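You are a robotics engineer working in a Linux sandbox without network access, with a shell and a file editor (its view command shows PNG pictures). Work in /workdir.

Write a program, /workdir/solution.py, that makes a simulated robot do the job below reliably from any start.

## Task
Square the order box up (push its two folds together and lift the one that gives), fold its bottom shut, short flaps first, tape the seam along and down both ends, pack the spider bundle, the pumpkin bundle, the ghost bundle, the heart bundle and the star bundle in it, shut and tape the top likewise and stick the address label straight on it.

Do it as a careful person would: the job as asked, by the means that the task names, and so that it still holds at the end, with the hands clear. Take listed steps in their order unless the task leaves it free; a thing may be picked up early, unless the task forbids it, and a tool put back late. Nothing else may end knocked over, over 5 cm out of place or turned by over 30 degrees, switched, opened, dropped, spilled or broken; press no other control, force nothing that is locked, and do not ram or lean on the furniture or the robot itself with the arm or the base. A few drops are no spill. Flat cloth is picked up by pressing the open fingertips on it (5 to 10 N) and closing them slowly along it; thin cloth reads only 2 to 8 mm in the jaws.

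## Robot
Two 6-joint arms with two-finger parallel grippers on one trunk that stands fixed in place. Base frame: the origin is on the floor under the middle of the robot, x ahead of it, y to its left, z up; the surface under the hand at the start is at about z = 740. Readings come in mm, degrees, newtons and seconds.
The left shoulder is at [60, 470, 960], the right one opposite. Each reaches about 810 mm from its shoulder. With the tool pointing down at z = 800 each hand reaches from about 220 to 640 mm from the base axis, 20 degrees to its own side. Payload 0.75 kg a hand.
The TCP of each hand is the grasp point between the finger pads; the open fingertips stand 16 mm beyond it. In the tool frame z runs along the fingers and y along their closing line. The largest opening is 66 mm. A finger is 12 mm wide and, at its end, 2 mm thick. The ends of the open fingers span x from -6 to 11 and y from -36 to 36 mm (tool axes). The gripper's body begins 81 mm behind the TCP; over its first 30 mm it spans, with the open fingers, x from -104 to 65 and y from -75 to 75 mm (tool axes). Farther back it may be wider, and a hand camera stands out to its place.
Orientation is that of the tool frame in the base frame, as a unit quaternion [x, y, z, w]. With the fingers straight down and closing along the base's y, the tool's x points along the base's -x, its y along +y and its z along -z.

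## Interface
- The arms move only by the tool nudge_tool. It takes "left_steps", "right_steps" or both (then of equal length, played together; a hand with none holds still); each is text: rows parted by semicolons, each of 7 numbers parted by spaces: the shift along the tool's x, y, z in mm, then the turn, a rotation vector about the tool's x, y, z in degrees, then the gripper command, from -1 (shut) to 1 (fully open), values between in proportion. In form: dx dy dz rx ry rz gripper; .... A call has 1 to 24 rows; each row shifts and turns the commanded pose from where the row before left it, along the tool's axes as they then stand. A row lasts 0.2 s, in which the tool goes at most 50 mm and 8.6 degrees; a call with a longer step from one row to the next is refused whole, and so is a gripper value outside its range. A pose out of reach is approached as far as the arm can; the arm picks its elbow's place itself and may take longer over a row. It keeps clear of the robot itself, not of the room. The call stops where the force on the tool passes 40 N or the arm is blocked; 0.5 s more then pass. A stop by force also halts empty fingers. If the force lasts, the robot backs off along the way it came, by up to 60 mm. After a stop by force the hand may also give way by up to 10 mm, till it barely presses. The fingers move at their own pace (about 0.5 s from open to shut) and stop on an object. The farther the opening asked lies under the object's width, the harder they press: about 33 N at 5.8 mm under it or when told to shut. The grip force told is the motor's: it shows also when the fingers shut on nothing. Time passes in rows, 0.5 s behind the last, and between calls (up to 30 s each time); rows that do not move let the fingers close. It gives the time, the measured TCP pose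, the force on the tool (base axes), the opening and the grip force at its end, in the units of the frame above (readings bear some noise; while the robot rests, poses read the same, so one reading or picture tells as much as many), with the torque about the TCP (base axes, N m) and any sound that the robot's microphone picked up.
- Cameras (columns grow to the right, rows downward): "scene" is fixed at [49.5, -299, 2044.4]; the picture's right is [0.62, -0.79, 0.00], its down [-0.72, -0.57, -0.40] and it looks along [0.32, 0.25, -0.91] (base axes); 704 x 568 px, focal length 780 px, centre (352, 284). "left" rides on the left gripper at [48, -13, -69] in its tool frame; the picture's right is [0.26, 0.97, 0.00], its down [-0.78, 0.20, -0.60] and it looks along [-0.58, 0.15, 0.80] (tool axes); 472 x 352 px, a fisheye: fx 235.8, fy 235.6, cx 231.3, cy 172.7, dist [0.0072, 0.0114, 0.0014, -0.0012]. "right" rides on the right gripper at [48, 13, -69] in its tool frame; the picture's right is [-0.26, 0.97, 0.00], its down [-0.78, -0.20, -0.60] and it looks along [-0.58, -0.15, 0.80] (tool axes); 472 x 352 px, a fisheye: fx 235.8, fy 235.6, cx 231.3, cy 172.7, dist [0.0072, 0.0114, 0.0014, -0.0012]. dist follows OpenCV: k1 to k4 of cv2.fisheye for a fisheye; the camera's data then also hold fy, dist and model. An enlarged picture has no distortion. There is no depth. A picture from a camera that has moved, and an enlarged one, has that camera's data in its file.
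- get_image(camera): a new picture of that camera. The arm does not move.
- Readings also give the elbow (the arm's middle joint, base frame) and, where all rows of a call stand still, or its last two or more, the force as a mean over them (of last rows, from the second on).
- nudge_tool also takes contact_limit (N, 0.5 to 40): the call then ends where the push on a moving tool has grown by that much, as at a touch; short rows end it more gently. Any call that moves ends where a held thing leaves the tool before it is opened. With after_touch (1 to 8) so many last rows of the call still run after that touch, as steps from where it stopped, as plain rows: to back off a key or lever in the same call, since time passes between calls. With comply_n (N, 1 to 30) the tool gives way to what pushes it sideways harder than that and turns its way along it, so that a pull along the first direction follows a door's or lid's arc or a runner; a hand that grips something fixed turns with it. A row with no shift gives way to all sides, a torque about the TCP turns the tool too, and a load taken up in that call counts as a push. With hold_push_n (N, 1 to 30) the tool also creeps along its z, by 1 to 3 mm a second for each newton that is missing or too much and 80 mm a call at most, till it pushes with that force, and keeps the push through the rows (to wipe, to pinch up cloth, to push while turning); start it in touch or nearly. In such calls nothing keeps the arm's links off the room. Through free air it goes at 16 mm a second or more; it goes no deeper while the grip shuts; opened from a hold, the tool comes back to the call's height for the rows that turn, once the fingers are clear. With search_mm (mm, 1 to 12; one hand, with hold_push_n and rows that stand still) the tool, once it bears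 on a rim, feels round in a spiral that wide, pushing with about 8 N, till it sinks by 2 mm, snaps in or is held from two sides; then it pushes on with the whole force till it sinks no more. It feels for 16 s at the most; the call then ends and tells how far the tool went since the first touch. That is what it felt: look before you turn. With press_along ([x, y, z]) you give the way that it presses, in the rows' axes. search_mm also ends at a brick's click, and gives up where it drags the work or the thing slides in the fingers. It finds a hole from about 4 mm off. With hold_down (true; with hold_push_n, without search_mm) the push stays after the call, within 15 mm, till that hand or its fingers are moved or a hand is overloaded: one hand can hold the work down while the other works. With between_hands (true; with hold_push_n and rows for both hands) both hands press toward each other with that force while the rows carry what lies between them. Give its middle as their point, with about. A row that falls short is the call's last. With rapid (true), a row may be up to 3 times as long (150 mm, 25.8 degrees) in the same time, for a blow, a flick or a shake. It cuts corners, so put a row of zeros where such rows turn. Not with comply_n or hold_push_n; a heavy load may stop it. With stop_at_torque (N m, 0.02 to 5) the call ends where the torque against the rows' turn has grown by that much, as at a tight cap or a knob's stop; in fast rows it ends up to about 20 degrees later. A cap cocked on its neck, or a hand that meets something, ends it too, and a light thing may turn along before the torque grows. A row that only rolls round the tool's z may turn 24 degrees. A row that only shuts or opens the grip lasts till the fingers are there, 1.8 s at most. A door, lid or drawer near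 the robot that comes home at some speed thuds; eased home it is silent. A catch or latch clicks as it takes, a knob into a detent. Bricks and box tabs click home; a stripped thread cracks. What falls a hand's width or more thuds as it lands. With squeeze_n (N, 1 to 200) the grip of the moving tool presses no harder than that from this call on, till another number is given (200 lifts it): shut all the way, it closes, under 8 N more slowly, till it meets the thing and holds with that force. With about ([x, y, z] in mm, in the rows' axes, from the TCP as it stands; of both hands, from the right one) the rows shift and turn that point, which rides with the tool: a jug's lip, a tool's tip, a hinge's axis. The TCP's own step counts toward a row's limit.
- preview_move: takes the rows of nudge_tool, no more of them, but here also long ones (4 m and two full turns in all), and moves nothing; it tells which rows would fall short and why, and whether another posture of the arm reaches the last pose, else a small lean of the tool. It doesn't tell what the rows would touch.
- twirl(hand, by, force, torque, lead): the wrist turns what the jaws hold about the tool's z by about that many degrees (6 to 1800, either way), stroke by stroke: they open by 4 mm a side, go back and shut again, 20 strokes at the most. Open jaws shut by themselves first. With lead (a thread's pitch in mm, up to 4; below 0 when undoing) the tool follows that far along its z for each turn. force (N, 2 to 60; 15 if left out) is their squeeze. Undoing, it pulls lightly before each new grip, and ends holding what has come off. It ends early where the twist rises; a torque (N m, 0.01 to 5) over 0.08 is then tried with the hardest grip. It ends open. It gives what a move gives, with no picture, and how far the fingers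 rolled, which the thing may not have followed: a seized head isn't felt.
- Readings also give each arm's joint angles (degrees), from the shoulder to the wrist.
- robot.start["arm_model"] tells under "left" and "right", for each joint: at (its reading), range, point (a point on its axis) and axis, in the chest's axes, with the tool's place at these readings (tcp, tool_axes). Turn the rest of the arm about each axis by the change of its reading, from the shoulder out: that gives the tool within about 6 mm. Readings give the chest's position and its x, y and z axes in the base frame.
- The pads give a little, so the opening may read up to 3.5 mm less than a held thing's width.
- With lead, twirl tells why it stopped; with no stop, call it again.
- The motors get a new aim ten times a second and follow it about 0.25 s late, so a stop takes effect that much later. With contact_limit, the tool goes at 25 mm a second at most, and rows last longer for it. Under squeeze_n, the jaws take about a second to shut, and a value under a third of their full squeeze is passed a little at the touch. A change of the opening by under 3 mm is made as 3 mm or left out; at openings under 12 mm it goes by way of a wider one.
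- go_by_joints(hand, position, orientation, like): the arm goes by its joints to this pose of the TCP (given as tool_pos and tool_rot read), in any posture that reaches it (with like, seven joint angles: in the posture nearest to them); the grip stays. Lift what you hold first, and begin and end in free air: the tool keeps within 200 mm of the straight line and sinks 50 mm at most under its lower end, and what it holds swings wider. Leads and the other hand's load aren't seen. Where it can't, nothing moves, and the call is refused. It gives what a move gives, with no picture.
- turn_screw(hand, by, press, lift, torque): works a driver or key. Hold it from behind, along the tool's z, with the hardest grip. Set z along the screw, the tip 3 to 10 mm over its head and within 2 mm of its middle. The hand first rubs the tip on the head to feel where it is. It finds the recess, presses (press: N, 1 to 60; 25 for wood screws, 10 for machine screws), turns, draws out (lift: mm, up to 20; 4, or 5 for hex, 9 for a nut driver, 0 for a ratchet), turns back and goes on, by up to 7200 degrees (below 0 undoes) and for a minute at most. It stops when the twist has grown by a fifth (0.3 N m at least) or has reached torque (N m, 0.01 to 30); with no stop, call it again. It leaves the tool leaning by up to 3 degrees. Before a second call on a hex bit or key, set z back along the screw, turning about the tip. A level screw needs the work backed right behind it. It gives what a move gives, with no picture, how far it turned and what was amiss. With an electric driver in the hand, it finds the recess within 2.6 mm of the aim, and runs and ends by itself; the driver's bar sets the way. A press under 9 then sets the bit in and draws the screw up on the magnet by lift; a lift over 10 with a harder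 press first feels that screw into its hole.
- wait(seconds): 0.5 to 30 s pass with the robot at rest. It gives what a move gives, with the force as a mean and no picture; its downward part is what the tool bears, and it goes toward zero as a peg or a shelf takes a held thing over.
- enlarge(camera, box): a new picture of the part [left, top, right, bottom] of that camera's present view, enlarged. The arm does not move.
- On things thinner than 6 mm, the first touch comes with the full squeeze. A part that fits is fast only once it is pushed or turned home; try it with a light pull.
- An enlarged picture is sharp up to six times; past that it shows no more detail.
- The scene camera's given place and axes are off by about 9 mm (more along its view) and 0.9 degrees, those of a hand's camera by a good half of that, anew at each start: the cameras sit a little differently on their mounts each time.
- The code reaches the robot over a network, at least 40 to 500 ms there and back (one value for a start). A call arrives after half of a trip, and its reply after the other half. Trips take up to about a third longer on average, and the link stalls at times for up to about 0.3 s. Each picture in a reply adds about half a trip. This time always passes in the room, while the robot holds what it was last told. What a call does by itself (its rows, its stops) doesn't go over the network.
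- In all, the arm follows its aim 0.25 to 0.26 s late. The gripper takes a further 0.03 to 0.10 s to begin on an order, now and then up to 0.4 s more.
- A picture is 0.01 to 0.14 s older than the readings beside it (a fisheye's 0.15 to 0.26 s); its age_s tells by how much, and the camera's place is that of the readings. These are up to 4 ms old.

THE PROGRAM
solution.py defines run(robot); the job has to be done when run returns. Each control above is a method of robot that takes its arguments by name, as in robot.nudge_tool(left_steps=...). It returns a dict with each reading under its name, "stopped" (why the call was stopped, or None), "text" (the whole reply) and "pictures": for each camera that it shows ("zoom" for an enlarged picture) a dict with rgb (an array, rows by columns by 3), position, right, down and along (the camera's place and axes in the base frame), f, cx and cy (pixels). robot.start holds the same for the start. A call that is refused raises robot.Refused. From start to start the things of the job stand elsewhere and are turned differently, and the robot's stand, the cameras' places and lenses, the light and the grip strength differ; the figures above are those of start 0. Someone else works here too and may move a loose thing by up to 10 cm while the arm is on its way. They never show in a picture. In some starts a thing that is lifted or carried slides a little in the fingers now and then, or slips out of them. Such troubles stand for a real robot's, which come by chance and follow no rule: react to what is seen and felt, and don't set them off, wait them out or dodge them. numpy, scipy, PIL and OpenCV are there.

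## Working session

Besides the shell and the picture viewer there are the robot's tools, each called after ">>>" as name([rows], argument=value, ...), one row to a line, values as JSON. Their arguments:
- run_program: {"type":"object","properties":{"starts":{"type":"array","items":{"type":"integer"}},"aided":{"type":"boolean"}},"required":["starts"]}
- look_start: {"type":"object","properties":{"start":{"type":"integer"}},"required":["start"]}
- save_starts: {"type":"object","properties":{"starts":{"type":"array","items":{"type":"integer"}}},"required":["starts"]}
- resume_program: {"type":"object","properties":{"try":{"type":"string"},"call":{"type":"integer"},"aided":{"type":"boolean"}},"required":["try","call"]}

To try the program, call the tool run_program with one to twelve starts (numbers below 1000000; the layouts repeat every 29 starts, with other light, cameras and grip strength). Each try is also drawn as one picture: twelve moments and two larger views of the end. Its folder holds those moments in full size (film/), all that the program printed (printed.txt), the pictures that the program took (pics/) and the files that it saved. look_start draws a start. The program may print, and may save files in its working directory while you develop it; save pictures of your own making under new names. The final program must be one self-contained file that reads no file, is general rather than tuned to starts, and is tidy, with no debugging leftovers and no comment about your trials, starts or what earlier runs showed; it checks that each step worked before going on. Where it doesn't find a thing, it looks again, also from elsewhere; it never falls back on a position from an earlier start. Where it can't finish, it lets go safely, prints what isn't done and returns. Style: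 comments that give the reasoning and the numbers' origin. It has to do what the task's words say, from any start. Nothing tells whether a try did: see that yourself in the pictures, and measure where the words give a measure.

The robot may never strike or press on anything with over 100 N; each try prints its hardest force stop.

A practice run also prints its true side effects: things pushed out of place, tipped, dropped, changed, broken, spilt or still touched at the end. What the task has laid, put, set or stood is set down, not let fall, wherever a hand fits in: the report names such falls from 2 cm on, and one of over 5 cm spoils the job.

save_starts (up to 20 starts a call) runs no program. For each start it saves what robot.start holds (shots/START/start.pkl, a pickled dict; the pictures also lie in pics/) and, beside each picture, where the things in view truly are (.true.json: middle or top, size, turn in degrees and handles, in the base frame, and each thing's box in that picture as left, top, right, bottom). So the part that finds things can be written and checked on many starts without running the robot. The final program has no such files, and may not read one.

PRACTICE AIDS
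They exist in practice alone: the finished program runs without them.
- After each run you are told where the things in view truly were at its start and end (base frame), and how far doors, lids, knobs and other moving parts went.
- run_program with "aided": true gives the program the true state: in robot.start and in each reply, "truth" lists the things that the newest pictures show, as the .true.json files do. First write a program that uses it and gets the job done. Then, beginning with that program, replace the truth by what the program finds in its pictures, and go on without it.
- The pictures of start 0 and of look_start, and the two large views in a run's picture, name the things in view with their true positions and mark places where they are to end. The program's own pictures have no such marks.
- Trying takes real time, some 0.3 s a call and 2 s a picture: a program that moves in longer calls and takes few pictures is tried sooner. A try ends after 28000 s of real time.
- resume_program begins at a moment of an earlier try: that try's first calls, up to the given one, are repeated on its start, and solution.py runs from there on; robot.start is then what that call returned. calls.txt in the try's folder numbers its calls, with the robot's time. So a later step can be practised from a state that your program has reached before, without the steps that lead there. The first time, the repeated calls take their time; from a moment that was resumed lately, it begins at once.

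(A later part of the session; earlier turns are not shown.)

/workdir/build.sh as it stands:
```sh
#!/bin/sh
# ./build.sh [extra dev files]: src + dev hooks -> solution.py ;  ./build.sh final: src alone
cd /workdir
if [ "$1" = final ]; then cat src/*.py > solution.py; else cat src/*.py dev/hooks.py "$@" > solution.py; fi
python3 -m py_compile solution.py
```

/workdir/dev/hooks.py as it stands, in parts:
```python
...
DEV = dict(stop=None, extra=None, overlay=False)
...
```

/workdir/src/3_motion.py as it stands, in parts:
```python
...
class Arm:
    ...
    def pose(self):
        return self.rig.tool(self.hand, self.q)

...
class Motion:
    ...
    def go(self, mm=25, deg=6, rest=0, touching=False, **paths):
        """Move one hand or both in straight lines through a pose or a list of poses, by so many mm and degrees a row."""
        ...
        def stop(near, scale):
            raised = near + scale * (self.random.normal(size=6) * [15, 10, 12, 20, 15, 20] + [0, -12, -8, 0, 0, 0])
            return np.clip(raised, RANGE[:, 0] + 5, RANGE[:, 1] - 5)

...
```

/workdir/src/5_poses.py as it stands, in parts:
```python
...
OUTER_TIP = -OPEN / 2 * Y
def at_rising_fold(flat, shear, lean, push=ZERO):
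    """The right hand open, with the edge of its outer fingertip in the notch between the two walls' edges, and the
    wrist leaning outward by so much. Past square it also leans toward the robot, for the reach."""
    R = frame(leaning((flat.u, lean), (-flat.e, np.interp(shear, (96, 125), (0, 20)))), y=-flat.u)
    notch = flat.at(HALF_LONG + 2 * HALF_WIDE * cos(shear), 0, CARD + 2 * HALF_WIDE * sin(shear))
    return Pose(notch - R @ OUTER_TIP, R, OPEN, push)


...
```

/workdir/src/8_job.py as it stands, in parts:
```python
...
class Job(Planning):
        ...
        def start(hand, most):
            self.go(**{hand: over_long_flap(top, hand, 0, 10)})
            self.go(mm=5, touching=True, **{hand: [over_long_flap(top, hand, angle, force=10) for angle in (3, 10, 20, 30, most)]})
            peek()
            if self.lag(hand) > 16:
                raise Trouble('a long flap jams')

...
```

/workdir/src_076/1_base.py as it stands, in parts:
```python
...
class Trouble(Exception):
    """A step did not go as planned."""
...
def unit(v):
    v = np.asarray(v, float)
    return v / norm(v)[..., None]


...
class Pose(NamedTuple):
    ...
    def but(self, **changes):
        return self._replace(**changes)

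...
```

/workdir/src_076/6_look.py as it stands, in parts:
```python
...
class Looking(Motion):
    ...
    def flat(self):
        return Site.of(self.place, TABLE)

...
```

```bash
cd /workdir; cat > dev/s.py <<'EOF'
DEV['times']=3; DEV['stop']=1
_bend = Job.bend_walls
def bend_walls(self):
    if int(abs(self.robot.start['right_tool_pos'][0] * 10)) % 3 == 0 and not hasattr(self, 'once'):
        self.once = True; flat, stop = self.flat, self.arm['left'].pose
        arc = [at_rising_fold(flat, shear, np.interp(shear, (30, 76), (18, 9))) for shear in (*np.linspace(self.box.shear, 76, 7), 68, 60, 50, 40, 30)]
        self.go(mm=7, touching=True, left=[stop.but(push=5 * flat.u - 3 * Z)] * len(arc), right=[pose.but(push=5 * unit(stop.p - pose.p - pose.R @ OUTER_TIP)) for pose in arc])
        raise Trouble('TEST')
    _bend(self)
Job.bend_walls = bend_walls
EOF
./build.sh dev/s.py; cat dev/mock_more.py; timeout 100 python3 dev/mock.py 0 2>&1 | tail -5
```

```text
def _loc(self):
    self.park(*HANDS)
    for b in self.unpacked: self.bundles[b]=self.true_bundles[b.name],BOARD_TOP+BUNDLE_HEIGHT
Job.locate_bundles=_loc
class _F: good=True
fit_box=lambda *a,**k: _F
Job.tape_at=lambda self,views,spots: np.full(len(spots),0.0 if STEP==5 else 1.0)
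_open=Job.open_folds
def _of(self,*a):
    try: _open(self,*a)
    except Trouble as e:
        if 'did not give' not in str(e): raise
        self.box.shear=25; self.go(right=self.arm['right'].aim.moved(80*Z))
Job.open_folds=_of
Job.again=lambda self,step,*a,**k: step()
Job.find_box=lambda *a: None
def _bo(self): raise
Job.back_off=_bo
0  rows 3475 19s 4/tape_along/arms=-3 12/tape_along/arms=-3 13/lay_label/arms=-33
```

>>> run_program(starts=[29,30,31,36,37,38,40,43,48,49,53,54], aided=true)

```text
start 29: the program ran to its end; ended at 238 s after 127 calls; force stops 0; side effects: none; picture: runs/077_start29/film.png
truly, at the start (base frame, mm): order box middle [457.0, -23.0, 742.0], turned -78.0 degrees; spider bundle middle [563.0, 216.0, 769.0], turned -96.0 degrees; order box inside top [418.0, -32.0, 818.0], turned -78.0 degrees; pumpkin bundle middle [477.0, 272.0, 769.0], turned -96.0 degrees; ghost bundle middle [466.0, 179.0, 769.0], turned -96.0 degrees; heart bundle middle [382.0, 283.0, 769.0], turned -96.0 degrees; star bundle middle [372.0, 189.0, 769.0], turned -96.0 degrees; address label middle [652.0, -268.0, 815.0], turned -90.0 degrees; order box left bottom flap middle [371.0, -6.0, 748.0], turned to 0.0 degrees (shut 90.0, open 0.0); order box front bottom flap middle [375.0, -41.0, 742.0], turned to 0.0 degrees (shut 90.0, open 0.0); order box left wall middle [449.0, 11.0, 748.0], turned to 2.0 degrees (shut 90.0, open 0.0); order box back bottom flap middle [407.0, -188.0, 751.0], turned to 0.0 degrees (shut 90.0, open 0.0); order picking board middle [468.0, 226.0, 747.0], turned -96.0 degrees; order box back wall middle [489.0, -170.0, 751.0], turned to 178.0 degrees (shut 90.0, open 0.0); order box left top flap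 middle [527.0, 28.0, 748.0], turned to 0.0 degrees (shut 90.0, open 0.0); order box front top flap middle [538.0, -5.0, 742.0], turned to 0.0 degrees (shut 90.0, open 0.0)
truly, at the end (base frame, mm): order box middle [374.0, -63.0, 742.0], turned -94.0 degrees; spider bundle middle [563.0, 216.0, 769.0], turned -96.0 degrees; pumpkin bundle middle [477.0, 272.0, 769.0], turned -96.0 degrees; ghost bundle middle [466.0, 179.0, 769.0], turned -96.0 degrees; heart bundle middle [382.0, 283.0, 769.0], turned -96.0 degrees; star bundle middle [372.0, 189.0, 769.0], turned -96.0 degrees; address label middle [652.0, -268.0, 815.0], turned -90.0 degrees; order box back wall middle [372.0, -87.0, 893.0], turned to 99.3 degrees (shut 90.0, open 0.0); order box back bottom flap middle [289.0, -81.0, 893.0], turned to 0.0 degrees (shut 90.0, open 0.0); order box back top flap middle [456.0, -94.0, 893.0], turned to 0.0 degrees (shut 90.0, open 0.0); order box right wall middle [365.0, -187.0, 817.0], turned to 80.7 degrees (shut 90.0, open 0.0); order box right bottom flap middle [285.0, -181.0, 817.0], turned to 0.0 degrees (shut 90.0, open 0.0); order box right top flap middle [445.0, -193.0, 817.0], turned to 0.0 degrees (shut 90.0, open 0.0); order box left wall middle [382.0, 36.0, 818.0], turned to 80.7 degrees (shut 90.0, open 0.0); order box left bottom flap middle [302.0, 42.0, 818.0], turned to 0.0 degrees (shut 90.0, open 0.0); order box front bottom flap middle [291.0, -57.0, 742.0], turned to 0.3 degrees (shut 90.0, open 0.0)
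truly, parts that move: order box left bottom flap turns from 90 (shut) to 0 (open) degrees: 0 at the start, 0 to 0 on the way, 0 at the end; order box front bottom flap turns from 90 (shut) to 0 (open) degrees: 0 at the start, 0 to 0.3 on the way, 0.3 at the end; order box left wall turns from 90 (shut) to 0 (open) degrees: 2 at the start, 2 to 135 on the way, 80.7 at the end; order box back bottom flap turns from 90 (shut) to 0 (open) degrees: 0 at the start, 0 to 0 on the way, 0 at the end; order box back wall turns from 90 (shut) to 0 (open) degrees: 178 at the start, 45 to 178 on the way, 99.3 at the end; order box left top flap turns from 90 (shut) to 0 (open) degrees: 0 at the start, 0 to 0 on the way, 0 at the end; order box front top flap turns from 90 (shut) to 0 (open) degrees: 0 at the start, 0 to 0.5 on the way, 0.5 at the end; order box back top flap turns from 90 (shut) to 0 (open) degrees: 0 at the start, 0 to 0 on the way, 0 at the end
2@127

start 30: the program ran to its end; ended at 153 s after 87 calls; force stops 0; side effects: none; picture: runs/077_start30/film.png
truly, at the start (base frame, mm): order box middle [492.0, -20.0, 742.0], turned -96.0 degrees; spider bundle middle [467.0, 208.0, 769.0], turned 92.0 degrees; order box inside top [453.0, -16.0, 818.0], turned -96.0 degrees; pumpkin bundle middle [561.0, 164.0, 769.0], turned 92.0 degrees; ghost bundle middle [558.0, 258.0, 769.0], turned 92.0 degrees; heart bundle middle [656.0, 167.0, 769.0], turned 92.0 degrees; star bundle middle [652.0, 261.0, 769.0], turned 92.0 degrees; address label middle [665.0, -248.0, 815.0], turned -103.0 degrees; order box back bottom flap middle [393.0, -160.0, 751.0], turned to 0.0 degrees (shut 90.0, open 0.0); order box front bottom flap middle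 [409.0, -11.0, 742.0], turned to 0.0 degrees (shut 90.0, open 0.0); order box back wall middle [476.0, -169.0, 751.0], turned to 178.0 degrees (shut 90.0, open 0.0); order box left bottom flap middle [416.0, 23.0, 748.0], turned to 0.0 degrees (shut 90.0, open 0.0); order box left wall middle [496.0, 15.0, 748.0], turned to 2.0 degrees (shut 90.0, open 0.0); order box back top flap middle [560.0, -178.0, 751.0], turned to 0.0 degrees (shut 90.0, open 0.0); order box front top flap middle [576.0, -29.0, 742.0], turned to 0.0 degrees (shut 90.0, open 0.0); order box left top flap middle [575.0, 7.0, 748.0], turned to 0.0 degrees (shut 90.0, open 0.0)
truly, at the end (base frame, mm): order box middle [457.0, -100.0, 742.0], turned -95.0 degrees; spider bundle middle [467.0, 208.0, 769.0], turned 92.0 degrees; pumpkin bundle middle [561.0, 164.0, 769.0], turned 92.0 degrees; ghost bundle middle [558.0, 258.0, 769.0], turned 92.0 degrees; heart bundle middle [656.0, 167.0, 769.0], turned 92.0 degrees; star bundle middle [652.0, 261.0, 769.0], turned 92.0 degrees; address label middle [665.0, -248.0, 815.0], turned -103.0 degrees; order box back wall middle [455.0, -124.0, 894.0], turned to 99.1 degrees (shut 90.0, open 0.0); order box back bottom flap middle [371.0, -116.0, 894.0], turned to 0.0 degrees (shut 90.0, open 0.0); order box back top flap middle [538.0, -131.0, 894.0], turned to 0.0 degrees (shut 90.0, open 0.0); order box right wall middle [446.0, -223.0, 817.0], turned to 80.9 degrees (shut 90.0, open 0.0); order box right bottom flap middle [366.0, -216.0, 817.0], turned to 0.0 degrees (shut 90.0, open 0.0); order box right top flap middle [526.0, -230.0, 817.0], turned to -0.0 degrees (shut 90.0, open 0.0); order box left wall middle [465.0, -1.0, 818.0], turned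 to 80.9 degrees (shut 90.0, open 0.0); order box left bottom flap middle [386.0, 6.0, 818.0], turned to 0.3 degrees (shut 90.0, open 0.0); order box left top flap middle [545.0, -7.0, 818.0], turned to 0.0 degrees (shut 90.0, open 0.0)
truly, parts that move: order box back bottom flap turns from 90 (shut) to 0 (open) degrees: 0 at the start, 0 to 0 on the way, 0 at the end; order box front bottom flap turns from 90 (shut) to 0 (open) degrees: 0 at the start, 0 to 0.2 on the way, 0.2 at the end; order box back wall turns from 90 (shut) to 0 (open) degrees: 178 at the start, 45 to 178 on the way, 99.1 at the end; order box left bottom flap turns from 90 (shut) to 0 (open) degrees: 0 at the start, 0 to 0.4 on the way, 0.3 at the end; order box left wall turns from 90 (shut) to 0 (open) degrees: 2 at the start, 2 to 135 on the way, 80.9 at the end; order box back top flap turns from 90 (shut) to 0 (open) degrees: 0 at the start, 0 to 0 on the way, 0 at the end; order box front top flap turns from 90 (shut) to 0 (open) degrees: 0 at the start, 0 to 0.1 on the way, 0.1 at the end; order box left top flap turns from 90 (shut) to 0 (open) degrees: 0 at the start, 0 to 0 on the way, 0 at the end
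2@87

start 31: the program ran to its end; ended at 150 s after 86 calls; force stops 0; side effects: none; picture: runs/077_start31/film.png
truly, at the start (base frame, mm): order box middle [449.0, -92.0, 742.0], turned -102.0 degrees; spider bundle middle [346.0, 327.0, 769.0], turned 8.0 degrees; order box inside top [410.0, -84.0, 818.0], turned -102.0 degrees; pumpkin bundle middle [311.0, 230.0, 769.0], turned 8.0 degrees; ghost bundle middle [404.0, 242.0, 769.0], turned 8.0 degrees; heart bundle middle [323.0, 136.0, 769.0], turned 8.0 degrees; star bundle middle [417.0, 148.0, 769.0], turned 8.0 degrees; address label middle [649.0, -312.0, 815.0], turned -86.0 degrees; order box left bottom flap middle [377.0, -42.0, 748.0], turned to 0.0 degrees (shut 90.0, open 0.0); order box front bottom flap middle [367.0, -75.0, 742.0], turned to 0.0 degrees (shut 90.0, open 0.0); order box left wall middle [456.0, -58.0, 748.0], turned to 2.0 degrees (shut 90.0, open 0.0); order box back bottom flap middle [336.0, -222.0, 751.0], turned to 0.0 degrees (shut 90.0, open 0.0); order box back wall middle [418.0, -239.0, 751.0], turned to 178.0 degrees (shut 90.0, open 0.0); order box left top flap middle [534.0, -74.0, 748.0], turned to 0.0 degrees (shut 90.0, open 0.0); order box front top flap middle [531.0, -109.0, 742.0], turned to 0.0 degrees (shut 90.0, open 0.0); order picking board middle [358.0, 233.0, 747.0], turned 8.0 degrees
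truly, at the end (base frame, mm): order box middle [413.0, -124.0, 742.0], turned -90.0 degrees; spider bundle middle [346.0, 327.0, 769.0], turned 8.0 degrees; order box inside top [374.0, -124.0, 818.0], turned -90.0 degrees; pumpkin bundle middle [311.0, 230.0, 769.0], turned 8.0 degrees; ghost bundle middle [404.0, 242.0, 769.0], turned 8.0 degrees; heart bundle middle [323.0, 136.0, 769.0], turned 8.0 degrees; star bundle middle [417.0, 148.0, 769.0], turned 8.0 degrees; address label middle [649.0, -312.0, 815.0], turned -86.0 degrees; order box back wall middle [413.0, -148.0, 893.0], turned to 99.4 degrees (shut 90.0, open 0.0); order box back bottom flap middle [329.0, -148.0, 893.0], turned to 0.0 degrees (shut 90.0, open 0.0); order box back top flap middle [497.0, -148.0, 893.0], turned to 0.0 degrees (shut 90.0, open 0.0); order box right wall middle [413.0, -248.0, 817.0], turned to 80.6 degrees (shut 90.0, open 0.0); order box right bottom flap middle [333.0, -248.0, 817.0], turned to 0.0 degrees (shut 90.0, open 0.0); order box right top flap middle [493.0, -248.0, 817.0], turned to -0.0 degrees (shut 90.0, open 0.0); order box left wall middle [413.0, -24.0, 818.0], turned to 80.6 degrees (shut 90.0, open 0.0); order box left bottom flap middle [333.0, -24.0, 818.0], turned to 0.3 degrees (shut 90.0, open 0.0)
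truly, parts that move: order box left bottom flap turns from 90 (shut) to 0 (open) degrees: 0 at the start, 0 to 0.4 on the way, 0.3 at the end; order box front bottom flap turns from 90 (shut) to 0 (open) degrees: 0 at the start, 0 to 0.4 on the way, 0.4 at the end; order box left wall turns from 90 (shut) to 0 (open) degrees: 2 at the start, 2 to 135 on the way, 80.6 at the end; order box back bottom flap turns from 90 (shut) to 0 (open) degrees: 0 at the start, 0 to 0 on the way, 0 at the end; order box back wall turns from 90 (shut) to 0 (open) degrees: 178 at the start, 45 to 178 on the way, 99.4 at the end; order box left top flap turns from 90 (shut) to 0 (open) degrees: 0 at the start, 0 to 0 on the way, 0 at the end; order box front top flap turns from 90 (shut) to 0 (open) degrees: 0 at the start, 0 to 0.1 on the way, 0.1 at the end; order box back top flap turns from 90 (shut) to 0 (open) degrees: 0 at the start, 0 to 0 on the way, 0 at the end
2@86

start 36: the program ran to its end; ended at 166 s after 92 calls; force stops 0; side effects: none; picture: runs/077_start36/film.png
truly, at the start (base frame, mm): spider bundle middle [604.0, 50.0, 769.0], turned -98.0 degrees; order box inside top [433.0, -171.0, 818.0], turned -111.0 degrees; pumpkin bundle middle [519.0, 109.0, 769.0], turned -98.0 degrees; ghost bundle middle [506.0, 16.0, 769.0], turned -98.0 degrees; heart bundle middle [425.0, 122.0, 769.0], turned -98.0 degrees; star bundle middle [412.0, 29.0, 769.0], turned -98.0 degrees; address label middle [623.0, -391.0, 815.0], turned -89.0 degrees; order box front bottom flap middle [392.0, -154.0, 742.0], turned to 0.0 degrees (shut 90.0, open 0.0); order box left bottom flap middle [409.0, -123.0, 748.0], turned to 0.0 degrees (shut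 90.0, open 0.0); order box left wall middle [483.0, -152.0, 748.0], turned to 2.0 degrees (shut 90.0, open 0.0); order box back bottom flap middle [337.0, -294.0, 751.0], turned to 0.0 degrees (shut 90.0, open 0.0); order box back wall middle [415.0, -325.0, 751.0], turned to 178.0 degrees (shut 90.0, open 0.0); order box left top flap middle [557.0, -182.0, 748.0], turned to 0.0 degrees (shut 90.0, open 0.0); order box front top flap middle [548.0, -216.0, 742.0], turned to 0.0 degrees (shut 90.0, open 0.0); order box back top flap middle [493.0, -355.0, 751.0], turned to 0.0 degrees (shut 90.0, open 0.0); order picking board middle [510.0, 63.0, 747.0], turned -98.0 degrees
truly, at the end (base frame, mm): spider bundle middle [604.0, 50.0, 769.0], turned -98.0 degrees; order box inside top [337.0, -227.0, 818.0], turned -92.0 degrees; pumpkin bundle middle [519.0, 109.0, 769.0], turned -98.0 degrees; ghost bundle middle [506.0, 16.0, 769.0], turned -98.0 degrees; heart bundle middle [425.0, 122.0, 769.0], turned -98.0 degrees; star bundle middle [412.0, 29.0, 769.0], turned -98.0 degrees; address label middle [623.0, -391.0, 815.0], turned -89.0 degrees; order box back wall middle [376.0, -254.0, 893.0], turned to 100.1 degrees (shut 90.0, open 0.0); order box back top flap middle [459.0, -257.0, 893.0], turned to 0.0 degrees (shut 90.0, open 0.0); order box back bottom flap middle [292.0, -252.0, 893.0], turned to 0.0 degrees (shut 90.0, open 0.0); order box right wall middle [372.0, -353.0, 817.0], turned to 79.9 degrees (shut 90.0, open 0.0); order box right top flap middle [452.0, -356.0, 817.0], turned to -0.0 degrees (shut 90.0, open 0.0); order box right bottom flap middle [292.0, -350.0, 817.0], turned to -0.0 degrees (shut 90.0, open 0.0); order box left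 wall middle [380.0, -129.0, 818.0], turned to 79.9 degrees (shut 90.0, open 0.0); order box left bottom flap middle [300.0, -127.0, 818.0], turned to 0.3 degrees (shut 90.0, open 0.0); order box left top flap middle [460.0, -132.0, 818.0], turned to 0.0 degrees (shut 90.0, open 0.0)
truly, parts that move: order box front bottom flap turns from 90 (shut) to 0 (open) degrees: 0 at the start, 0 to 1 on the way, 1 at the end; order box left bottom flap turns from 90 (shut) to 0 (open) degrees: 0 at the start, 0 to 0.5 on the way, 0.3 at the end; order box left wall turns from 90 (shut) to 0 (open) degrees: 2 at the start, 2 to 135 on the way, 79.9 at the end; order box back bottom flap turns from 90 (shut) to 0 (open) degrees: 0 at the start, 0 to 0 on the way, 0 at the end; order box back wall turns from 90 (shut) to 0 (open) degrees: 178 at the start, 45 to 178 on the way, 100.1 at the end; order box left top flap turns from 90 (shut) to 0 (open) degrees: 0 at the start, 0 to 0 on the way, 0 at the end; order box front top flap turns from 90 (shut) to 0 (open) degrees: 0 at the start, 0 to 0 on the way, 0 at the end; order box back top flap turns from 90 (shut) to 0 (open) degrees: 0 at the start, 0 to 0 on the way, 0 at the end
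2@92

start 37: the program ran to its end; ended at 164 s after 89 calls; force stops 0; side effects: none; picture: runs/077_start37/film.png
truly, at the start (base frame, mm): spider bundle middle [534.0, 93.0, 769.0], turned -91.0 degrees; order box inside top [415.0, -198.0, 818.0], turned -120.0 degrees; pumpkin bundle middle [442.0, 141.0, 769.0], turned -91.0 degrees; ghost bundle middle [441.0, 47.0, 769.0], turned -91.0 degrees; heart bundle middle [347.0, 141.0, 769.0], turned -91.0 degrees; star bundle middle [346.0, 47.0, 769.0], turned -91.0 degrees; address label middle [639.0, -380.0, 815.0], turned -88.0 degrees; order box left bottom flap middle [398.0, -147.0, 748.0], turned to 0.0 degrees (shut 90.0, open 0.0); order box front bottom flap middle [377.0, -175.0, 742.0], turned to 0.0 degrees (shut 90.0, open 0.0); order box left wall middle [467.0, -187.0, 748.0], turned to 2.0 degrees (shut 90.0, open 0.0); order box back bottom flap middle [301.0, -304.0, 751.0], turned to 0.0 degrees (shut 90.0, open 0.0); order box back wall middle [373.0, -347.0, 751.0], turned to 178.0 degrees (shut 90.0, open 0.0); order picking board middle [439.0, 94.0, 747.0], turned -91.0 degrees; order box left top flap middle [536.0, -228.0, 748.0], turned to 0.0 degrees (shut 90.0, open 0.0); order box front top flap middle [521.0, -260.0, 742.0], turned to 0.0 degrees (shut 90.0, open 0.0); order box back top flap middle [445.0, -389.0, 751.0], turned to 0.0 degrees (shut 90.0, open 0.0)
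truly, at the end (base frame, mm): spider bundle middle [534.0, 93.0, 769.0], turned -91.0 degrees; order box inside top [380.0, -198.0, 818.0], turned -90.0 degrees; pumpkin bundle middle [442.0, 141.0, 769.0], turned -91.0 degrees; ghost bundle middle [439.0, 50.0, 769.0], turned -91.0 degrees; heart bundle middle [347.0, 141.0, 769.0], turned -91.0 degrees; star bundle middle [346.0, 47.0, 769.0], turned -91.0 degrees; address label middle [639.0, -380.0, 815.0], turned -88.0 degrees; order box back wall middle [419.0, -225.0, 893.0], turned to 100.1 degrees (shut 90.0, open 0.0); order box back bottom flap middle [335.0, -224.0, 893.0], turned to 0.0 degrees (shut 90.0, open 0.0); order box back top flap middle [503.0, -225.0, 893.0], turned to 0.0 degrees (shut 90.0, open 0.0); order box right wall middle [419.0, -323.0, 817.0], turned to 79.9 degrees (shut 90.0, open 0.0); order box right bottom flap middle [339.0, -323.0, 817.0], turned to 0.1 degrees (shut 90.0, open 0.0); order box right top flap middle [499.0, -323.0, 817.0], turned to -0.0 degrees (shut 90.0, open 0.0); order box left wall middle [419.0, -100.0, 818.0], turned to 79.9 degrees (shut 90.0, open 0.0); order box left bottom flap middle [339.0, -100.0, 818.0], turned to 0.1 degrees (shut 90.0, open 0.0); order box left top flap middle [499.0, -100.0, 818.0], turned to 0.0 degrees (shut 90.0, open 0.0)
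truly, parts that move: order box left bottom flap turns from 90 (shut) to 0 (open) degrees: 0 at the start, 0 to 0.4 on the way, 0.1 at the end; order box front bottom flap turns from 90 (shut) to 0 (open) degrees: 0 at the start, 0 to 1 on the way, 1 at the end; order box left wall turns from 90 (shut) to 0 (open) degrees: 2 at the start, 2 to 135 on the way, 79.9 at the end; order box back bottom flap turns from 90 (shut) to 0 (open) degrees: 0 at the start, 0 to 0 on the way, 0 at the end; order box back wall turns from 90 (shut) to 0 (open) degrees: 178 at the start, 45 to 178 on the way, 100.1 at the end; order box left top flap turns from 90 (shut) to 0 (open) degrees: 0 at the start, 0 to 0 on the way, 0 at the end; order box front top flap turns from 90 (shut) to 0 (open) degrees: 0 at the start, 0 to 0.2 on the way, 0.2 at the end; order box back top flap turns from 90 (shut) to 0 (open) degrees: 0 at the start, 0 to 0 on the way, 0 at the end
2@89

start 38: the program ran to its end; ended at 167 s after 96 calls; force stops 0; side effects: none; picture: runs/077_start38/film.png
truly, at the start (base frame, mm): spider bundle middle [348.0, 57.0, 769.0], turned -179.0 degrees; order box inside top [535.0, -129.0, 818.0], turned -159.0 degrees; pumpkin bundle middle [394.0, 150.0, 769.0], turned -179.0 degrees; ghost bundle middle [300.0, 148.0, 769.0], turned -179.0 degrees; heart bundle middle [393.0, 245.0, 769.0], turned -179.0 degrees; star bundle middle [299.0, 243.0, 769.0], turned -179.0 degrees; address label middle [632.0, -390.0, 815.0], turned -90.0 degrees; order picking board middle [347.0, 152.0, 747.0], turned -179.0 degrees; order box back bottom flap middle [379.0, -141.0, 751.0], turned to 0.0 degrees (shut 90.0, open 0.0); order box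 right bottom flap middle [348.0, -157.0, 744.0], turned to -0.0 degrees (shut 90.0, open 0.0); order box back wall middle [409.0, -219.0, 751.0], turned to 178.0 degrees (shut 90.0, open 0.0); dust cap middle [535.0, 260.0, 760.0], turned -90.0 degrees; spacer ring middle [535.0, 330.0, 764.0], turned -90.0 degrees; order box back top flap middle [439.0, -298.0, 751.0], turned to 0.0 degrees (shut 90.0, open 0.0); order box front bottom flap middle [520.0, -88.0, 742.0], turned to 0.0 degrees (shut 90.0, open 0.0); focus lens middle [600.0, 260.0, 763.0], turned -90.0 degrees
truly, at the end (base frame, mm): spider bundle middle [348.0, 57.0, 769.0], turned -179.0 degrees; pumpkin bundle middle [394.0, 150.0, 769.0], turned -179.0 degrees; ghost bundle middle [300.0, 148.0, 769.0], turned -179.0 degrees; heart bundle middle [393.0, 245.0, 769.0], turned -179.0 degrees; star bundle middle [299.0, 243.0, 769.0], turned -179.0 degrees; address label middle [632.0, -390.0, 815.0], turned -90.0 degrees; order box back wall middle [436.0, -221.0, 893.0], turned to 99.7 degrees (shut 90.0, open 0.0); order box back bottom flap middle [353.0, -223.0, 893.0], turned to 0.0 degrees (shut 90.0, open 0.0); order box back top flap middle [520.0, -220.0, 893.0], turned to 0.0 degrees (shut 90.0, open 0.0); order box right wall middle [439.0, -321.0, 817.0], turned to 80.3 degrees (shut 90.0, open 0.0); order box right bottom flap middle [359.0, -322.0, 817.0], turned to 0.3 degrees (shut 90.0, open 0.0); order box right top flap middle [519.0, -319.0, 817.0], turned to -0.0 degrees (shut 90.0, open 0.0); order box left wall middle [434.0, -97.0, 818.0], turned to 80.3 degrees (shut 90.0, open 0.0); order box left bottom flap middle [354.0, -99.0, 818.0], turned to -0.0 degrees (shut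 90.0, open 0.0); order box left top flap middle [514.0, -95.0, 818.0], turned to 0.0 degrees (shut 90.0, open 0.0); order box front bottom flap middle [352.0, -198.0, 742.0], turned to 0.6 degrees (shut 90.0, open 0.0)
truly, parts that move: order box back bottom flap turns from 90 (shut) to 0 (open) degrees: 0 at the start, 0 to 0 on the way, 0 at the end; order box right bottom flap turns from 90 (shut) to 0 (open) degrees: -0 at the start, -0 to 0.3 on the way, 0.3 at the end; order box back wall turns from 90 (shut) to 0 (open) degrees: 178 at the start, 45 to 178 on the way, 99.7 at the end; order box back top flap turns from 90 (shut) to 0 (open) degrees: 0 at the start, 0 to 0 on the way, 0 at the end; order box front bottom flap turns from 90 (shut) to 0 (open) degrees: 0 at the start, -0.1 to 0.6 on the way, 0.6 at the end; order box left bottom flap turns from 90 (shut) to 0 (open) degrees: 0 at the start, 0 to 0.6 on the way, -0 at the end; order box left wall turns from 90 (shut) to 0 (open) degrees: 2 at the start, 2 to 135 on the way, 80.3 at the end; order box front top flap turns from 90 (shut) to 0 (open) degrees: 0 at the start, 0 to 0.1 on the way, 0.1 at the end
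2@96

start 40: the program ran to its end; ended at 176 s after 85 calls; force stops 0; side effects: none; picture: runs/077_start40/film.png
truly, at the start (base frame, mm): order box middle [417.0, 3.0, 742.0], turned -90.0 degrees; spider bundle middle [490.0, 295.0, 769.0], turned -90.0 degrees; order box inside top [377.0, 3.0, 818.0], turned -90.0 degrees; pumpkin bundle middle [398.0, 342.0, 769.0], turned -90.0 degrees; ghost bundle middle [398.0, 248.0, 769.0], turned -90.0 degrees; heart bundle middle [303.0, 342.0, 769.0], turned -90.0 degrees; star bundle middle [303.0, 248.0, 769.0], turned -90.0 degrees; address label middle [571.0, -184.0, 815.0], turned -96.0 degrees; order picking board middle [395.0, 295.0, 747.0], turned -90.0 degrees; order box left bottom flap middle [337.0, 39.0, 748.0], turned to 0.0 degrees (shut 90.0, open 0.0); order box front bottom flap middle [333.0, 4.0, 742.0], turned to 0.0 degrees (shut 90.0, open 0.0); order box left wall middle [417.0, 38.0, 748.0], turned to 2.0 degrees (shut 90.0, open 0.0); order box back bottom flap middle [332.0, -146.0, 751.0], turned to 0.0 degrees (shut 90.0, open 0.0); dust cap middle [485.0, 460.0, 760.0], turned -90.0 degrees; order box back wall middle [416.0, -147.0, 751.0], turned to 178.0 degrees (shut 90.0, open 0.0); order box left top flap middle [497.0, 38.0, 748.0], turned to 0.0 degrees (shut 90.0, open 0.0)
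truly, at the end (base frame, mm): order box middle [366.0, -17.0, 742.0], turned -88.0 degrees; spider bundle middle [490.0, 295.0, 769.0], turned -90.0 degrees; order box inside top [327.0, -18.0, 818.0], turned -88.0 degrees; pumpkin bundle middle [398.0, 342.0, 769.0], turned -90.0 degrees; ghost bundle middle [398.0, 248.0, 769.0], turned -90.0 degrees; heart bundle middle [303.0, 342.0, 769.0], turned -90.0 degrees; star bundle middle [303.0, 248.0, 769.0], turned -90.0 degrees; address label middle [571.0, -184.0, 815.0], turned -96.0 degrees; order box back wall middle [367.0, -36.0, 894.0], turned to 97.1 degrees (shut 90.0, open 0.0); order box back bottom flap middle [283.0, -38.0, 894.0], turned to 0.0 degrees (shut 90.0, open 0.0); order box back top flap middle [451.0, -33.0, 894.0], turned to 0.0 degrees (shut 90.0, open 0.0); order box right wall middle [370.0, -138.0, 818.0], turned to 82.9 degrees (shut 90.0, open 0.0); order box right bottom flap middle [290.0, -140.0, 818.0], turned to 0.0 degrees (shut 90.0, open 0.0); order box right top flap middle [450.0, -136.0, 818.0], turned to -0.0 degrees (shut 90.0, open 0.0); order box left wall middle [364.0, 85.0, 818.0], turned to 82.9 degrees (shut 90.0, open 0.0); order box left bottom flap middle [284.0, 83.0, 818.0], turned to 0.0 degrees (shut 90.0, open 0.0)
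truly, parts that move: order box left bottom flap turns from 90 (shut) to 0 (open) degrees: 0 at the start, 0 to 0 on the way, 0 at the end; order box front bottom flap turns from 90 (shut) to 0 (open) degrees: 0 at the start, 0 to 0.2 on the way, 0.2 at the end; order box left wall turns from 90 (shut) to 0 (open) degrees: 2 at the start, 2 to 135 on the way, 82.9 at the end; order box back bottom flap turns from 90 (shut) to 0 (open) degrees: 0 at the start, 0 to 0 on the way, 0 at the end; order box back wall turns from 90 (shut) to 0 (open) degrees: 178 at the start, 45 to 178 on the way, 97.1 at the end; order box left top flap turns from 90 (shut) to 0 (open) degrees: 0 at the start, 0 to 0 on the way, 0 at the end; order box front top flap turns from 90 (shut) to 0 (open) degrees: 0 at the start, 0 to 0.8 on the way, 0.8 at the end; order box back top flap turns from 90 (shut) to 0 (open) degrees: 0 at the start, 0 to 0 on the way, 0 at the end
2@85

start 43: the program ran to its end; ended at 381 s after 192 calls; force stops 0; side effects: none; picture: runs/077_start43/film.png
truly, at the start (base frame, mm): spider bundle middle [592.0, 190.0, 769.0], turned -89.0 degrees; order box inside top [443.0, -61.0, 818.0], turned -95.0 degrees; pumpkin bundle middle [499.0, 235.0, 769.0], turned -89.0 degrees; ghost bundle middle [501.0, 141.0, 769.0], turned -89.0 degrees; heart bundle middle [404.0, 233.0, 769.0], turned -89.0 degrees; star bundle middle [406.0, 139.0, 769.0], turned -89.0 degrees; address label middle [665.0, -283.0, 815.0], turned -90.0 degrees; order box back bottom flap middle [387.0, -207.0, 751.0], turned to 0.0 degrees (shut 90.0, open 0.0); order box front bottom flap middle [399.0, -57.0, 742.0], turned to 0.0 degrees (shut 90.0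, open 0.0); order box left bottom flap middle [406.0, -23.0, 748.0], turned to 0.0 degrees (shut 90.0, open 0.0); order picking board middle [497.0, 188.0, 747.0], turned -89.0 degrees; order box back wall middle [470.0, -214.0, 751.0], turned to 178.0 degrees (shut 90.0, open 0.0); order box left wall middle [486.0, -29.0, 748.0], turned to 2.0 degrees (shut 90.0, open 0.0); dust cap middle [585.0, 360.0, 760.0], turned -90.0 degrees; order box left top flap middle [566.0, -36.0, 748.0], turned to 0.0 degrees (shut 90.0, open 0.0); order box back top flap middle [554.0, -221.0, 751.0], turned to 0.0 degrees (shut 90.0, open 0.0)
truly, at the end (base frame, mm): order box middle [458.0, -124.0, 742.0], turned -88.0 degrees; spider bundle middle [592.0, 190.0, 769.0], turned -89.0 degrees; order box inside top [419.0, -126.0, 818.0], turned -88.0 degrees; pumpkin bundle middle [499.0, 235.0, 769.0], turned -89.0 degrees; ghost bundle middle [501.0, 141.0, 769.0], turned -89.0 degrees; heart bundle middle [404.0, 233.0, 769.0], turned -89.0 degrees; star bundle middle [406.0, 139.0, 769.0], turned -89.0 degrees; address label middle [665.0, -283.0, 815.0], turned -90.0 degrees; order box back wall middle [459.0, -142.0, 894.0], turned to 97.0 degrees (shut 90.0, open 0.0); order box back bottom flap middle [375.0, -145.0, 894.0], turned to 0.0 degrees (shut 90.0, open 0.0); order box back top flap middle [543.0, -138.0, 894.0], turned to 0.0 degrees (shut 90.0, open 0.0); order box right wall middle [463.0, -245.0, 818.0], turned to 83.0 degrees (shut 90.0, open 0.0); order box right bottom flap middle [383.0, -248.0, 818.0], turned to 0.0 degrees (shut 90.0, open 0.0); order box right top flap middle [543.0, -241.0, 818.0], turned to -0.0 degrees (shut 90.0, open 0.0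); order box left wall middle [454.0, -21.0, 818.0], turned to 83.0 degrees (shut 90.0, open 0.0); order box left bottom flap middle [374.0, -25.0, 818.0], turned to 0.4 degrees (shut 90.0, open 0.0)
truly, parts that move: order box back bottom flap turns from 90 (shut) to 0 (open) degrees: 0 at the start, 0 to 0 on the way, 0 at the end; order box front bottom flap turns from 90 (shut) to 0 (open) degrees: 0 at the start, -0.1 to 0.3 on the way, 0.3 at the end; order box left bottom flap turns from 90 (shut) to 0 (open) degrees: 0 at the start, 0 to 0.4 on the way, 0.4 at the end; order box back wall turns from 90 (shut) to 0 (open) degrees: 178 at the start, 45 to 178 on the way, 97 at the end; order box left wall turns from 90 (shut) to 0 (open) degrees: 2 at the start, 2 to 135 on the way, 83 at the end; order box left top flap turns from 90 (shut) to 0 (open) degrees: 0 at the start, 0 to 0 on the way, 0 at the end; order box back top flap turns from 90 (shut) to 0 (open) degrees: 0 at the start, 0 to 0 on the way, 0 at the end; order box front top flap turns from 90 (shut) to 0 (open) degrees: 0 at the start, 0 to 0.3 on the way, 0.2 at the end
2@192

start 48: the program ran to its end; ended at 149 s after 84 calls; force stops 0; side effects: none; picture: runs/077_start48/film.png
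truly, at the start (base frame, mm): spider bundle middle [544.0, 229.0, 769.0], turned -97.0 degrees; order box inside top [424.0, -8.0, 818.0], turned -91.0 degrees; pumpkin bundle middle [459.0, 287.0, 769.0], turned -97.0 degrees; ghost bundle middle [446.0, 194.0, 769.0], turned -97.0 degrees; heart bundle middle [364.0, 299.0, 769.0], turned -97.0 degrees; star bundle middle [352.0, 206.0, 769.0], turned -97.0 degrees; address label middle [654.0, -234.0, 815.0], turned -113.0 degrees; order box back bottom flap middle [377.0, -157.0, 751.0], turned to 0.0 degrees (shut 90.0, open 0.0); order box front bottom flap middle [379.0, -8.0, 742.0], turned to 0.0 degrees (shut 90.0, open 0.0); order box left bottom flap middle [384.0, 28.0, 748.0], turned to 0.0 degrees (shut 90.0, open 0.0); order box back wall middle [461.0, -159.0, 751.0], turned to 178.0 degrees (shut 90.0, open 0.0); order box left wall middle [464.0, 26.0, 748.0], turned to 2.0 degrees (shut 90.0, open 0.0); order picking board middle [450.0, 241.0, 747.0], turned -97.0 degrees; order box back top flap middle [544.0, -160.0, 751.0], turned to 0.0 degrees (shut 90.0, open 0.0); order box front top flap middle [547.0, -10.0, 742.0], turned to 0.0 degrees (shut 90.0, open 0.0); order box left top flap middle [544.0, 25.0, 748.0], turned to 0.0 degrees (shut 90.0, open 0.0)
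truly, at the end (base frame, mm): order box middle [372.0, -27.0, 742.0], turned -88.0 degrees; spider bundle middle [544.0, 229.0, 769.0], turned -97.0 degrees; order box inside top [332.0, -29.0, 818.0], turned -88.0 degrees; pumpkin bundle middle [459.0, 287.0, 769.0], turned -97.0 degrees; ghost bundle middle [446.0, 194.0, 769.0], turned -97.0 degrees; heart bundle middle [364.0, 299.0, 769.0], turned -97.0 degrees; star bundle middle [352.0, 206.0, 769.0], turned -97.0 degrees; address label middle [654.0, -234.0, 815.0], turned -113.0 degrees; order box back wall middle [373.0, -48.0, 894.0], turned to 98.2 degrees (shut 90.0, open 0.0); order box back bottom flap middle [289.0, -51.0, 894.0], turned to 0.0 degrees (shut 90.0, open 0.0); order box back top flap middle [456.0, -46.0, 894.0], turned to 0.0 degrees (shut 90.0, open 0.0); order box right wall middle [376.0, -150.0, 818.0], turned to 81.8 degrees (shut 90.0, open 0.0); order box right bottom flap middle [296.0, -152.0, 817.0], turned to 0.2 degrees (shut 90.0, open 0.0); order box right top flap middle [456.0, -147.0, 817.0], turned to -0.0 degrees (shut 90.0, open 0.0); order box left wall middle [368.0, 74.0, 818.0], turned to 81.8 degrees (shut 90.0, open 0.0); order box left bottom flap middle [289.0, 71.0, 818.0], turned to 0.0 degrees (shut 90.0, open 0.0)
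truly, parts that move: order box back bottom flap turns from 90 (shut) to 0 (open) degrees: 0 at the start, 0 to 0 on the way, 0 at the end; order box front bottom flap turns from 90 (shut) to 0 (open) degrees: 0 at the start, 0 to 1.1 on the way, 1 at the end; order box left bottom flap turns from 90 (shut) to 0 (open) degrees: 0 at the start, 0 to 0 on the way, 0 at the end; order box back wall turns from 90 (shut) to 0 (open) degrees: 178 at the start, 45 to 178 on the way, 98.2 at the end; order box left wall turns from 90 (shut) to 0 (open) degrees: 2 at the start, 2 to 135 on the way, 81.8 at the end; order box back top flap turns from 90 (shut) to 0 (open) degrees: 0 at the start, 0 to 0 on the way, 0 at the end; order box front top flap turns from 90 (shut) to 0 (open) degrees: 0 at the start, 0 to 0.1 on the way, 0.1 at the end; order box left top flap turns from 90 (shut) to 0 (open) degrees: 0 at the start, 0 to 0 on the way, 0 at the end
2@84

start 49: the program ran to its end; ended at 188 s after 91 calls; force stops 0; side effects: none; picture: runs/077_start49/film.png
truly, at the start (base frame, mm): order box middle [411.0, -187.0, 742.0], turned -113.0 degrees; spider bundle middle [531.0, 97.0, 769.0], turned -91.0 degrees; order box inside top [375.0, -172.0, 818.0], turned -113.0 degrees; pumpkin bundle middle [439.0, 145.0, 769.0], turned -91.0 degrees; ghost bundle middle [438.0, 51.0, 769.0], turned -91.0 degrees; heart bundle middle [344.0, 146.0, 769.0], turned -91.0 degrees; star bundle middle [343.0, 52.0, 769.0], turned -91.0 degrees; address label middle [579.0, -416.0, 815.0], turned -68.0 degrees; order box left bottom flap middle [351.0, -123.0, 748.0], turned to 0.0 degrees (shut 90.0, open 0.0); order box front bottom flap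 middle [334.0, -154.0, 742.0], turned to 0.0 degrees (shut 90.0, open 0.0); order box left wall middle [425.0, -155.0, 748.0], turned to 2.0 degrees (shut 90.0, open 0.0); order picking board middle [436.0, 98.0, 747.0], turned -91.0 degrees; order box back bottom flap middle [275.0, -292.0, 751.0], turned to 0.0 degrees (shut 90.0, open 0.0); order box back wall middle [353.0, -325.0, 751.0], turned to 178.0 degrees (shut 90.0, open 0.0); order box left top flap middle [498.0, -186.0, 748.0], turned to 0.0 degrees (shut 90.0, open 0.0); order box front top flap middle [488.0, -220.0, 742.0], turned to 0.0 degrees (shut 90.0, open 0.0)
truly, at the end (base frame, mm): order box middle [413.0, -203.0, 742.0], turned -90.0 degrees; spider bundle middle [531.0, 97.0, 769.0], turned -91.0 degrees; order box inside top [373.0, -203.0, 818.0], turned -90.0 degrees; pumpkin bundle middle [439.0, 145.0, 769.0], turned -91.0 degrees; ghost bundle middle [438.0, 54.0, 769.0], turned -94.0 degrees; heart bundle middle [344.0, 146.0, 769.0], turned -91.0 degrees; star bundle middle [343.0, 52.0, 769.0], turned -91.0 degrees; address label middle [579.0, -416.0, 815.0], turned -68.0 degrees; order box back wall middle [413.0, -224.0, 894.0], turned to 98.2 degrees (shut 90.0, open 0.0); order box back bottom flap middle [329.0, -224.0, 894.0], turned to 0.0 degrees (shut 90.0, open 0.0); order box back top flap middle [497.0, -225.0, 894.0], turned to 0.0 degrees (shut 90.0, open 0.0); order box right wall middle [412.0, -325.0, 818.0], turned to 81.8 degrees (shut 90.0, open 0.0); order box right bottom flap middle [332.0, -325.0, 817.0], turned to 0.0 degrees (shut 90.0, open 0.0); order box right top flap middle [492.0, -326.0, 817.0], turned to -0.0 degrees (shut 90.0, open 0.0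); order box left wall middle [413.0, -102.0, 818.0], turned to 81.8 degrees (shut 90.0, open 0.0); order box left bottom flap middle [333.0, -102.0, 818.0], turned to 0.3 degrees (shut 90.0, open 0.0)
truly, parts that move: order box left bottom flap turns from 90 (shut) to 0 (open) degrees: 0 at the start, 0 to 0.5 on the way, 0.3 at the end; order box front bottom flap turns from 90 (shut) to 0 (open) degrees: 0 at the start, -0.1 to 0.5 on the way, 0.5 at the end; order box left wall turns from 90 (shut) to 0 (open) degrees: 2 at the start, 2 to 135 on the way, 81.8 at the end; order box back bottom flap turns from 90 (shut) to 0 (open) degrees: 0 at the start, 0 to 0 on the way, 0 at the end; order box back wall turns from 90 (shut) to 0 (open) degrees: 178 at the start, 45 to 178 on the way, 98.2 at the end; order box left top flap turns from 90 (shut) to 0 (open) degrees: 0 at the start, 0 to 0 on the way, 0 at the end; order box front top flap turns from 90 (shut) to 0 (open) degrees: 0 at the start, 0 to 0.1 on the way, 0.1 at the end; order box back top flap turns from 90 (shut) to 0 (open) degrees: 0 at the start, 0 to 0 on the way, 0 at the end
2@91

start 53: the program ran to its end; ended at 177 s after 89 calls; force stops 0; side effects: none; picture: runs/077_start53/film.png
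truly, at the start (base frame, mm): order box middle [389.0, -120.0, 742.0], turned -109.0 degrees; spider bundle middle [513.0, 160.0, 769.0], turned -87.0 degrees; order box inside top [352.0, -107.0, 818.0], turned -109.0 degrees; pumpkin bundle middle [419.0, 202.0, 769.0], turned -87.0 degrees; ghost bundle middle [424.0, 108.0, 769.0], turned -87.0 degrees; heart bundle middle [324.0, 197.0, 769.0], turned -87.0 degrees; star bundle middle [329.0, 103.0, 769.0], turned -87.0 degrees; address label middle [590.0, -340.0, 815.0], turned -78.0 degrees; order box front bottom flap middle [310.0, -93.0, 742.0], turned to 0.0 degrees (shut 90.0, open 0.0); order box left bottom flap middle [325.0, -61.0, 748.0], turned to 0.0 degrees (shut 90.0, open 0.0); order box back bottom flap middle [261.0, -235.0, 751.0], turned to 0.0 degrees (shut 90.0, open 0.0); order box left wall middle [401.0, -87.0, 748.0], turned to 2.0 degrees (shut 90.0, open 0.0); order box back wall middle [341.0, -262.0, 751.0], turned to 178.0 degrees (shut 90.0, open 0.0); order picking board middle [418.0, 155.0, 747.0], turned -87.0 degrees; order box left top flap middle [476.0, -113.0, 748.0], turned to 0.0 degrees (shut 90.0, open 0.0); order box front top flap middle [469.0, -147.0, 742.0], turned to 0.0 degrees (shut 90.0, open 0.0)
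truly, at the end (base frame, mm): order box middle [396.0, -161.0, 742.0], turned -98.0 degrees; spider bundle middle [513.0, 160.0, 769.0], turned -87.0 degrees; order box inside top [357.0, -155.0, 818.0], turned -98.0 degrees; pumpkin bundle middle [419.0, 202.0, 769.0], turned -87.0 degrees; ghost bundle middle [424.0, 108.0, 769.0], turned -87.0 degrees; heart bundle middle [324.0, 197.0, 769.0], turned -87.0 degrees; star bundle middle [329.0, 103.0, 769.0], turned -87.0 degrees; address label middle [590.0, -340.0, 815.0], turned -78.0 degrees; order box back wall middle [393.0, -179.0, 894.0], turned to 97.3 degrees (shut 90.0, open 0.0); order box back top flap middle [476.0, -191.0, 894.0], turned to 0.0 degrees (shut 90.0, open 0.0); order box back bottom flap middle [310.0, -168.0, 894.0], turned to 0.0 degrees (shut 90.0, open 0.0); order box right wall middle [380.0, -281.0, 818.0], turned to 82.7 degrees (shut 90.0, open 0.0); order box right top flap middle [459.0, -292.0, 818.0], turned to -0.0 degrees (shut 90.0, open 0.0); order box right bottom flap middle [300.0, -270.0, 818.0], turned to 0.3 degrees (shut 90.0, open 0.0); order box left wall middle [410.0, -59.0, 818.0], turned to 82.7 degrees (shut 90.0, open 0.0); order box left top flap middle [489.0, -70.0, 818.0], turned to 0.0 degrees (shut 90.0, open 0.0)
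truly, parts that move: order box front bottom flap turns from 90 (shut) to 0 (open) degrees: 0 at the start, 0 to 0.4 on the way, 0.4 at the end; order box left bottom flap turns from 90 (shut) to 0 (open) degrees: 0 at the start, 0 to 0.4 on the way, 0 at the end; order box back bottom flap turns from 90 (shut) to 0 (open) degrees: 0 at the start, 0 to 0 on the way, 0 at the end; order box left wall turns from 90 (shut) to 0 (open) degrees: 2 at the start, 2 to 135 on the way, 82.7 at the end; order box back wall turns from 90 (shut) to 0 (open) degrees: 178 at the start, 45 to 178 on the way, 97.3 at the end; order box left top flap turns from 90 (shut) to 0 (open) degrees: 0 at the start, 0 to 0 on the way, 0 at the end; order box front top flap turns from 90 (shut) to 0 (open) degrees: 0 at the start, 0 to 0.5 on the way, 0.5 at the end; order box back top flap turns from 90 (shut) to 0 (open) degrees: 0 at the start, 0 to 0 on the way, 0 at the end
2@89

start 54: the program ran to its end; ended at 223 s after 119 calls; force stops 0; side effects: none; picture: runs/077_start54/film.png
truly, at the start (base frame, mm): spider bundle middle [481.0, 296.0, 769.0], turned -90.0 degrees; order box inside top [353.0, 62.0, 818.0], turned -114.0 degrees; pumpkin bundle middle [389.0, 343.0, 769.0], turned -90.0 degrees; ghost bundle middle [389.0, 249.0, 769.0], turned -90.0 degrees; heart bundle middle [294.0, 342.0, 769.0], turned -90.0 degrees; star bundle middle [294.0, 248.0, 769.0], turned -90.0 degrees; address label middle [569.0, -200.0, 815.0], turned -100.0 degrees; order box back bottom flap middle [252.0, -58.0, 751.0], turned to 0.0 degrees (shut 90.0, open 0.0); order box front bottom flap middle [312.0, 80.0, 742.0], turned to 0.0 degrees (shut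 90.0, open 0.0); order box back wall middle [328.0, -91.0, 751.0], turned to 178.0 degrees (shut 90.0, open 0.0); order box left bottom flap middle [330.0, 110.0, 748.0], turned to 0.0 degrees (shut 90.0, open 0.0); order box left wall middle [403.0, 78.0, 748.0], turned to 2.0 degrees (shut 90.0, open 0.0); order box back top flap middle [405.0, -125.0, 751.0], turned to 0.0 degrees (shut 90.0, open 0.0); order box front top flap middle [466.0, 12.0, 742.0], turned to 0.0 degrees (shut 90.0, open 0.0); order box left top flap middle [476.0, 46.0, 748.0], turned to 0.0 degrees (shut 90.0, open 0.0); order picking board middle [386.0, 296.0, 747.0], turned -90.0 degrees
truly, at the end (base frame, mm): order box middle [391.0, -34.0, 742.0], turned -100.0 degrees; spider bundle middle [481.0, 296.0, 769.0], turned -90.0 degrees; order box inside top [352.0, -27.0, 818.0], turned -100.0 degrees; pumpkin bundle middle [389.0, 343.0, 769.0], turned -90.0 degrees; ghost bundle middle [389.0, 249.0, 769.0], turned -90.0 degrees; heart bundle middle [294.0, 342.0, 769.0], turned -90.0 degrees; star bundle middle [294.0, 248.0, 769.0], turned -90.0 degrees; address label middle [569.0, -200.0, 815.0], turned -100.0 degrees; order box back wall middle [387.0, -55.0, 894.0], turned to 98.3 degrees (shut 90.0, open 0.0); order box back top flap middle [470.0, -70.0, 894.0], turned to 0.0 degrees (shut 90.0, open 0.0); order box back bottom flap middle [305.0, -41.0, 894.0], turned to 0.0 degrees (shut 90.0, open 0.0); order box right wall middle [370.0, -155.0, 818.0], turned to 81.7 degrees (shut 90.0, open 0.0); order box right top flap middle [448.0, -169.0, 817.0], turned to -0.0 degrees (shut 90.0, open 0.0); order box right bottom flap middle [291.0, -141.0, 817.0], turned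 to -0.0 degrees (shut 90.0, open 0.0); order box left wall middle [409.0, 65.0, 818.0], turned to 81.7 degrees (shut 90.0, open 0.0); order box left top flap middle [487.0, 51.0, 818.0], turned to 0.0 degrees (shut 90.0, open 0.0)
truly, parts that move: order box back bottom flap turns from 90 (shut) to 0 (open) degrees: 0 at the start, 0 to 0 on the way, 0 at the end; order box front bottom flap turns from 90 (shut) to 0 (open) degrees: 0 at the start, 0 to 0.8 on the way, 0.8 at the end; order box back wall turns from 90 (shut) to 0 (open) degrees: 178 at the start, 45 to 178 on the way, 98.3 at the end; order box left bottom flap turns from 90 (shut) to 0 (open) degrees: 0 at the start, 0 to 0 on the way, 0 at the end; order box left wall turns from 90 (shut) to 0 (open) degrees: 2 at the start, 2 to 135 on the way, 81.7 at the end; order box back top flap turns from 90 (shut) to 0 (open) degrees: 0 at the start, 0 to 0 on the way, 0 at the end; order box front top flap turns from 90 (shut) to 0 (open) degrees: 0 at the start, 0 to 0.9 on the way, 0.9 at the end; order box left top flap turns from 90 (shut) to 0 (open) degrees: 0 at the start, 0 to 0 on the way, 0 at the end
2@119
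```

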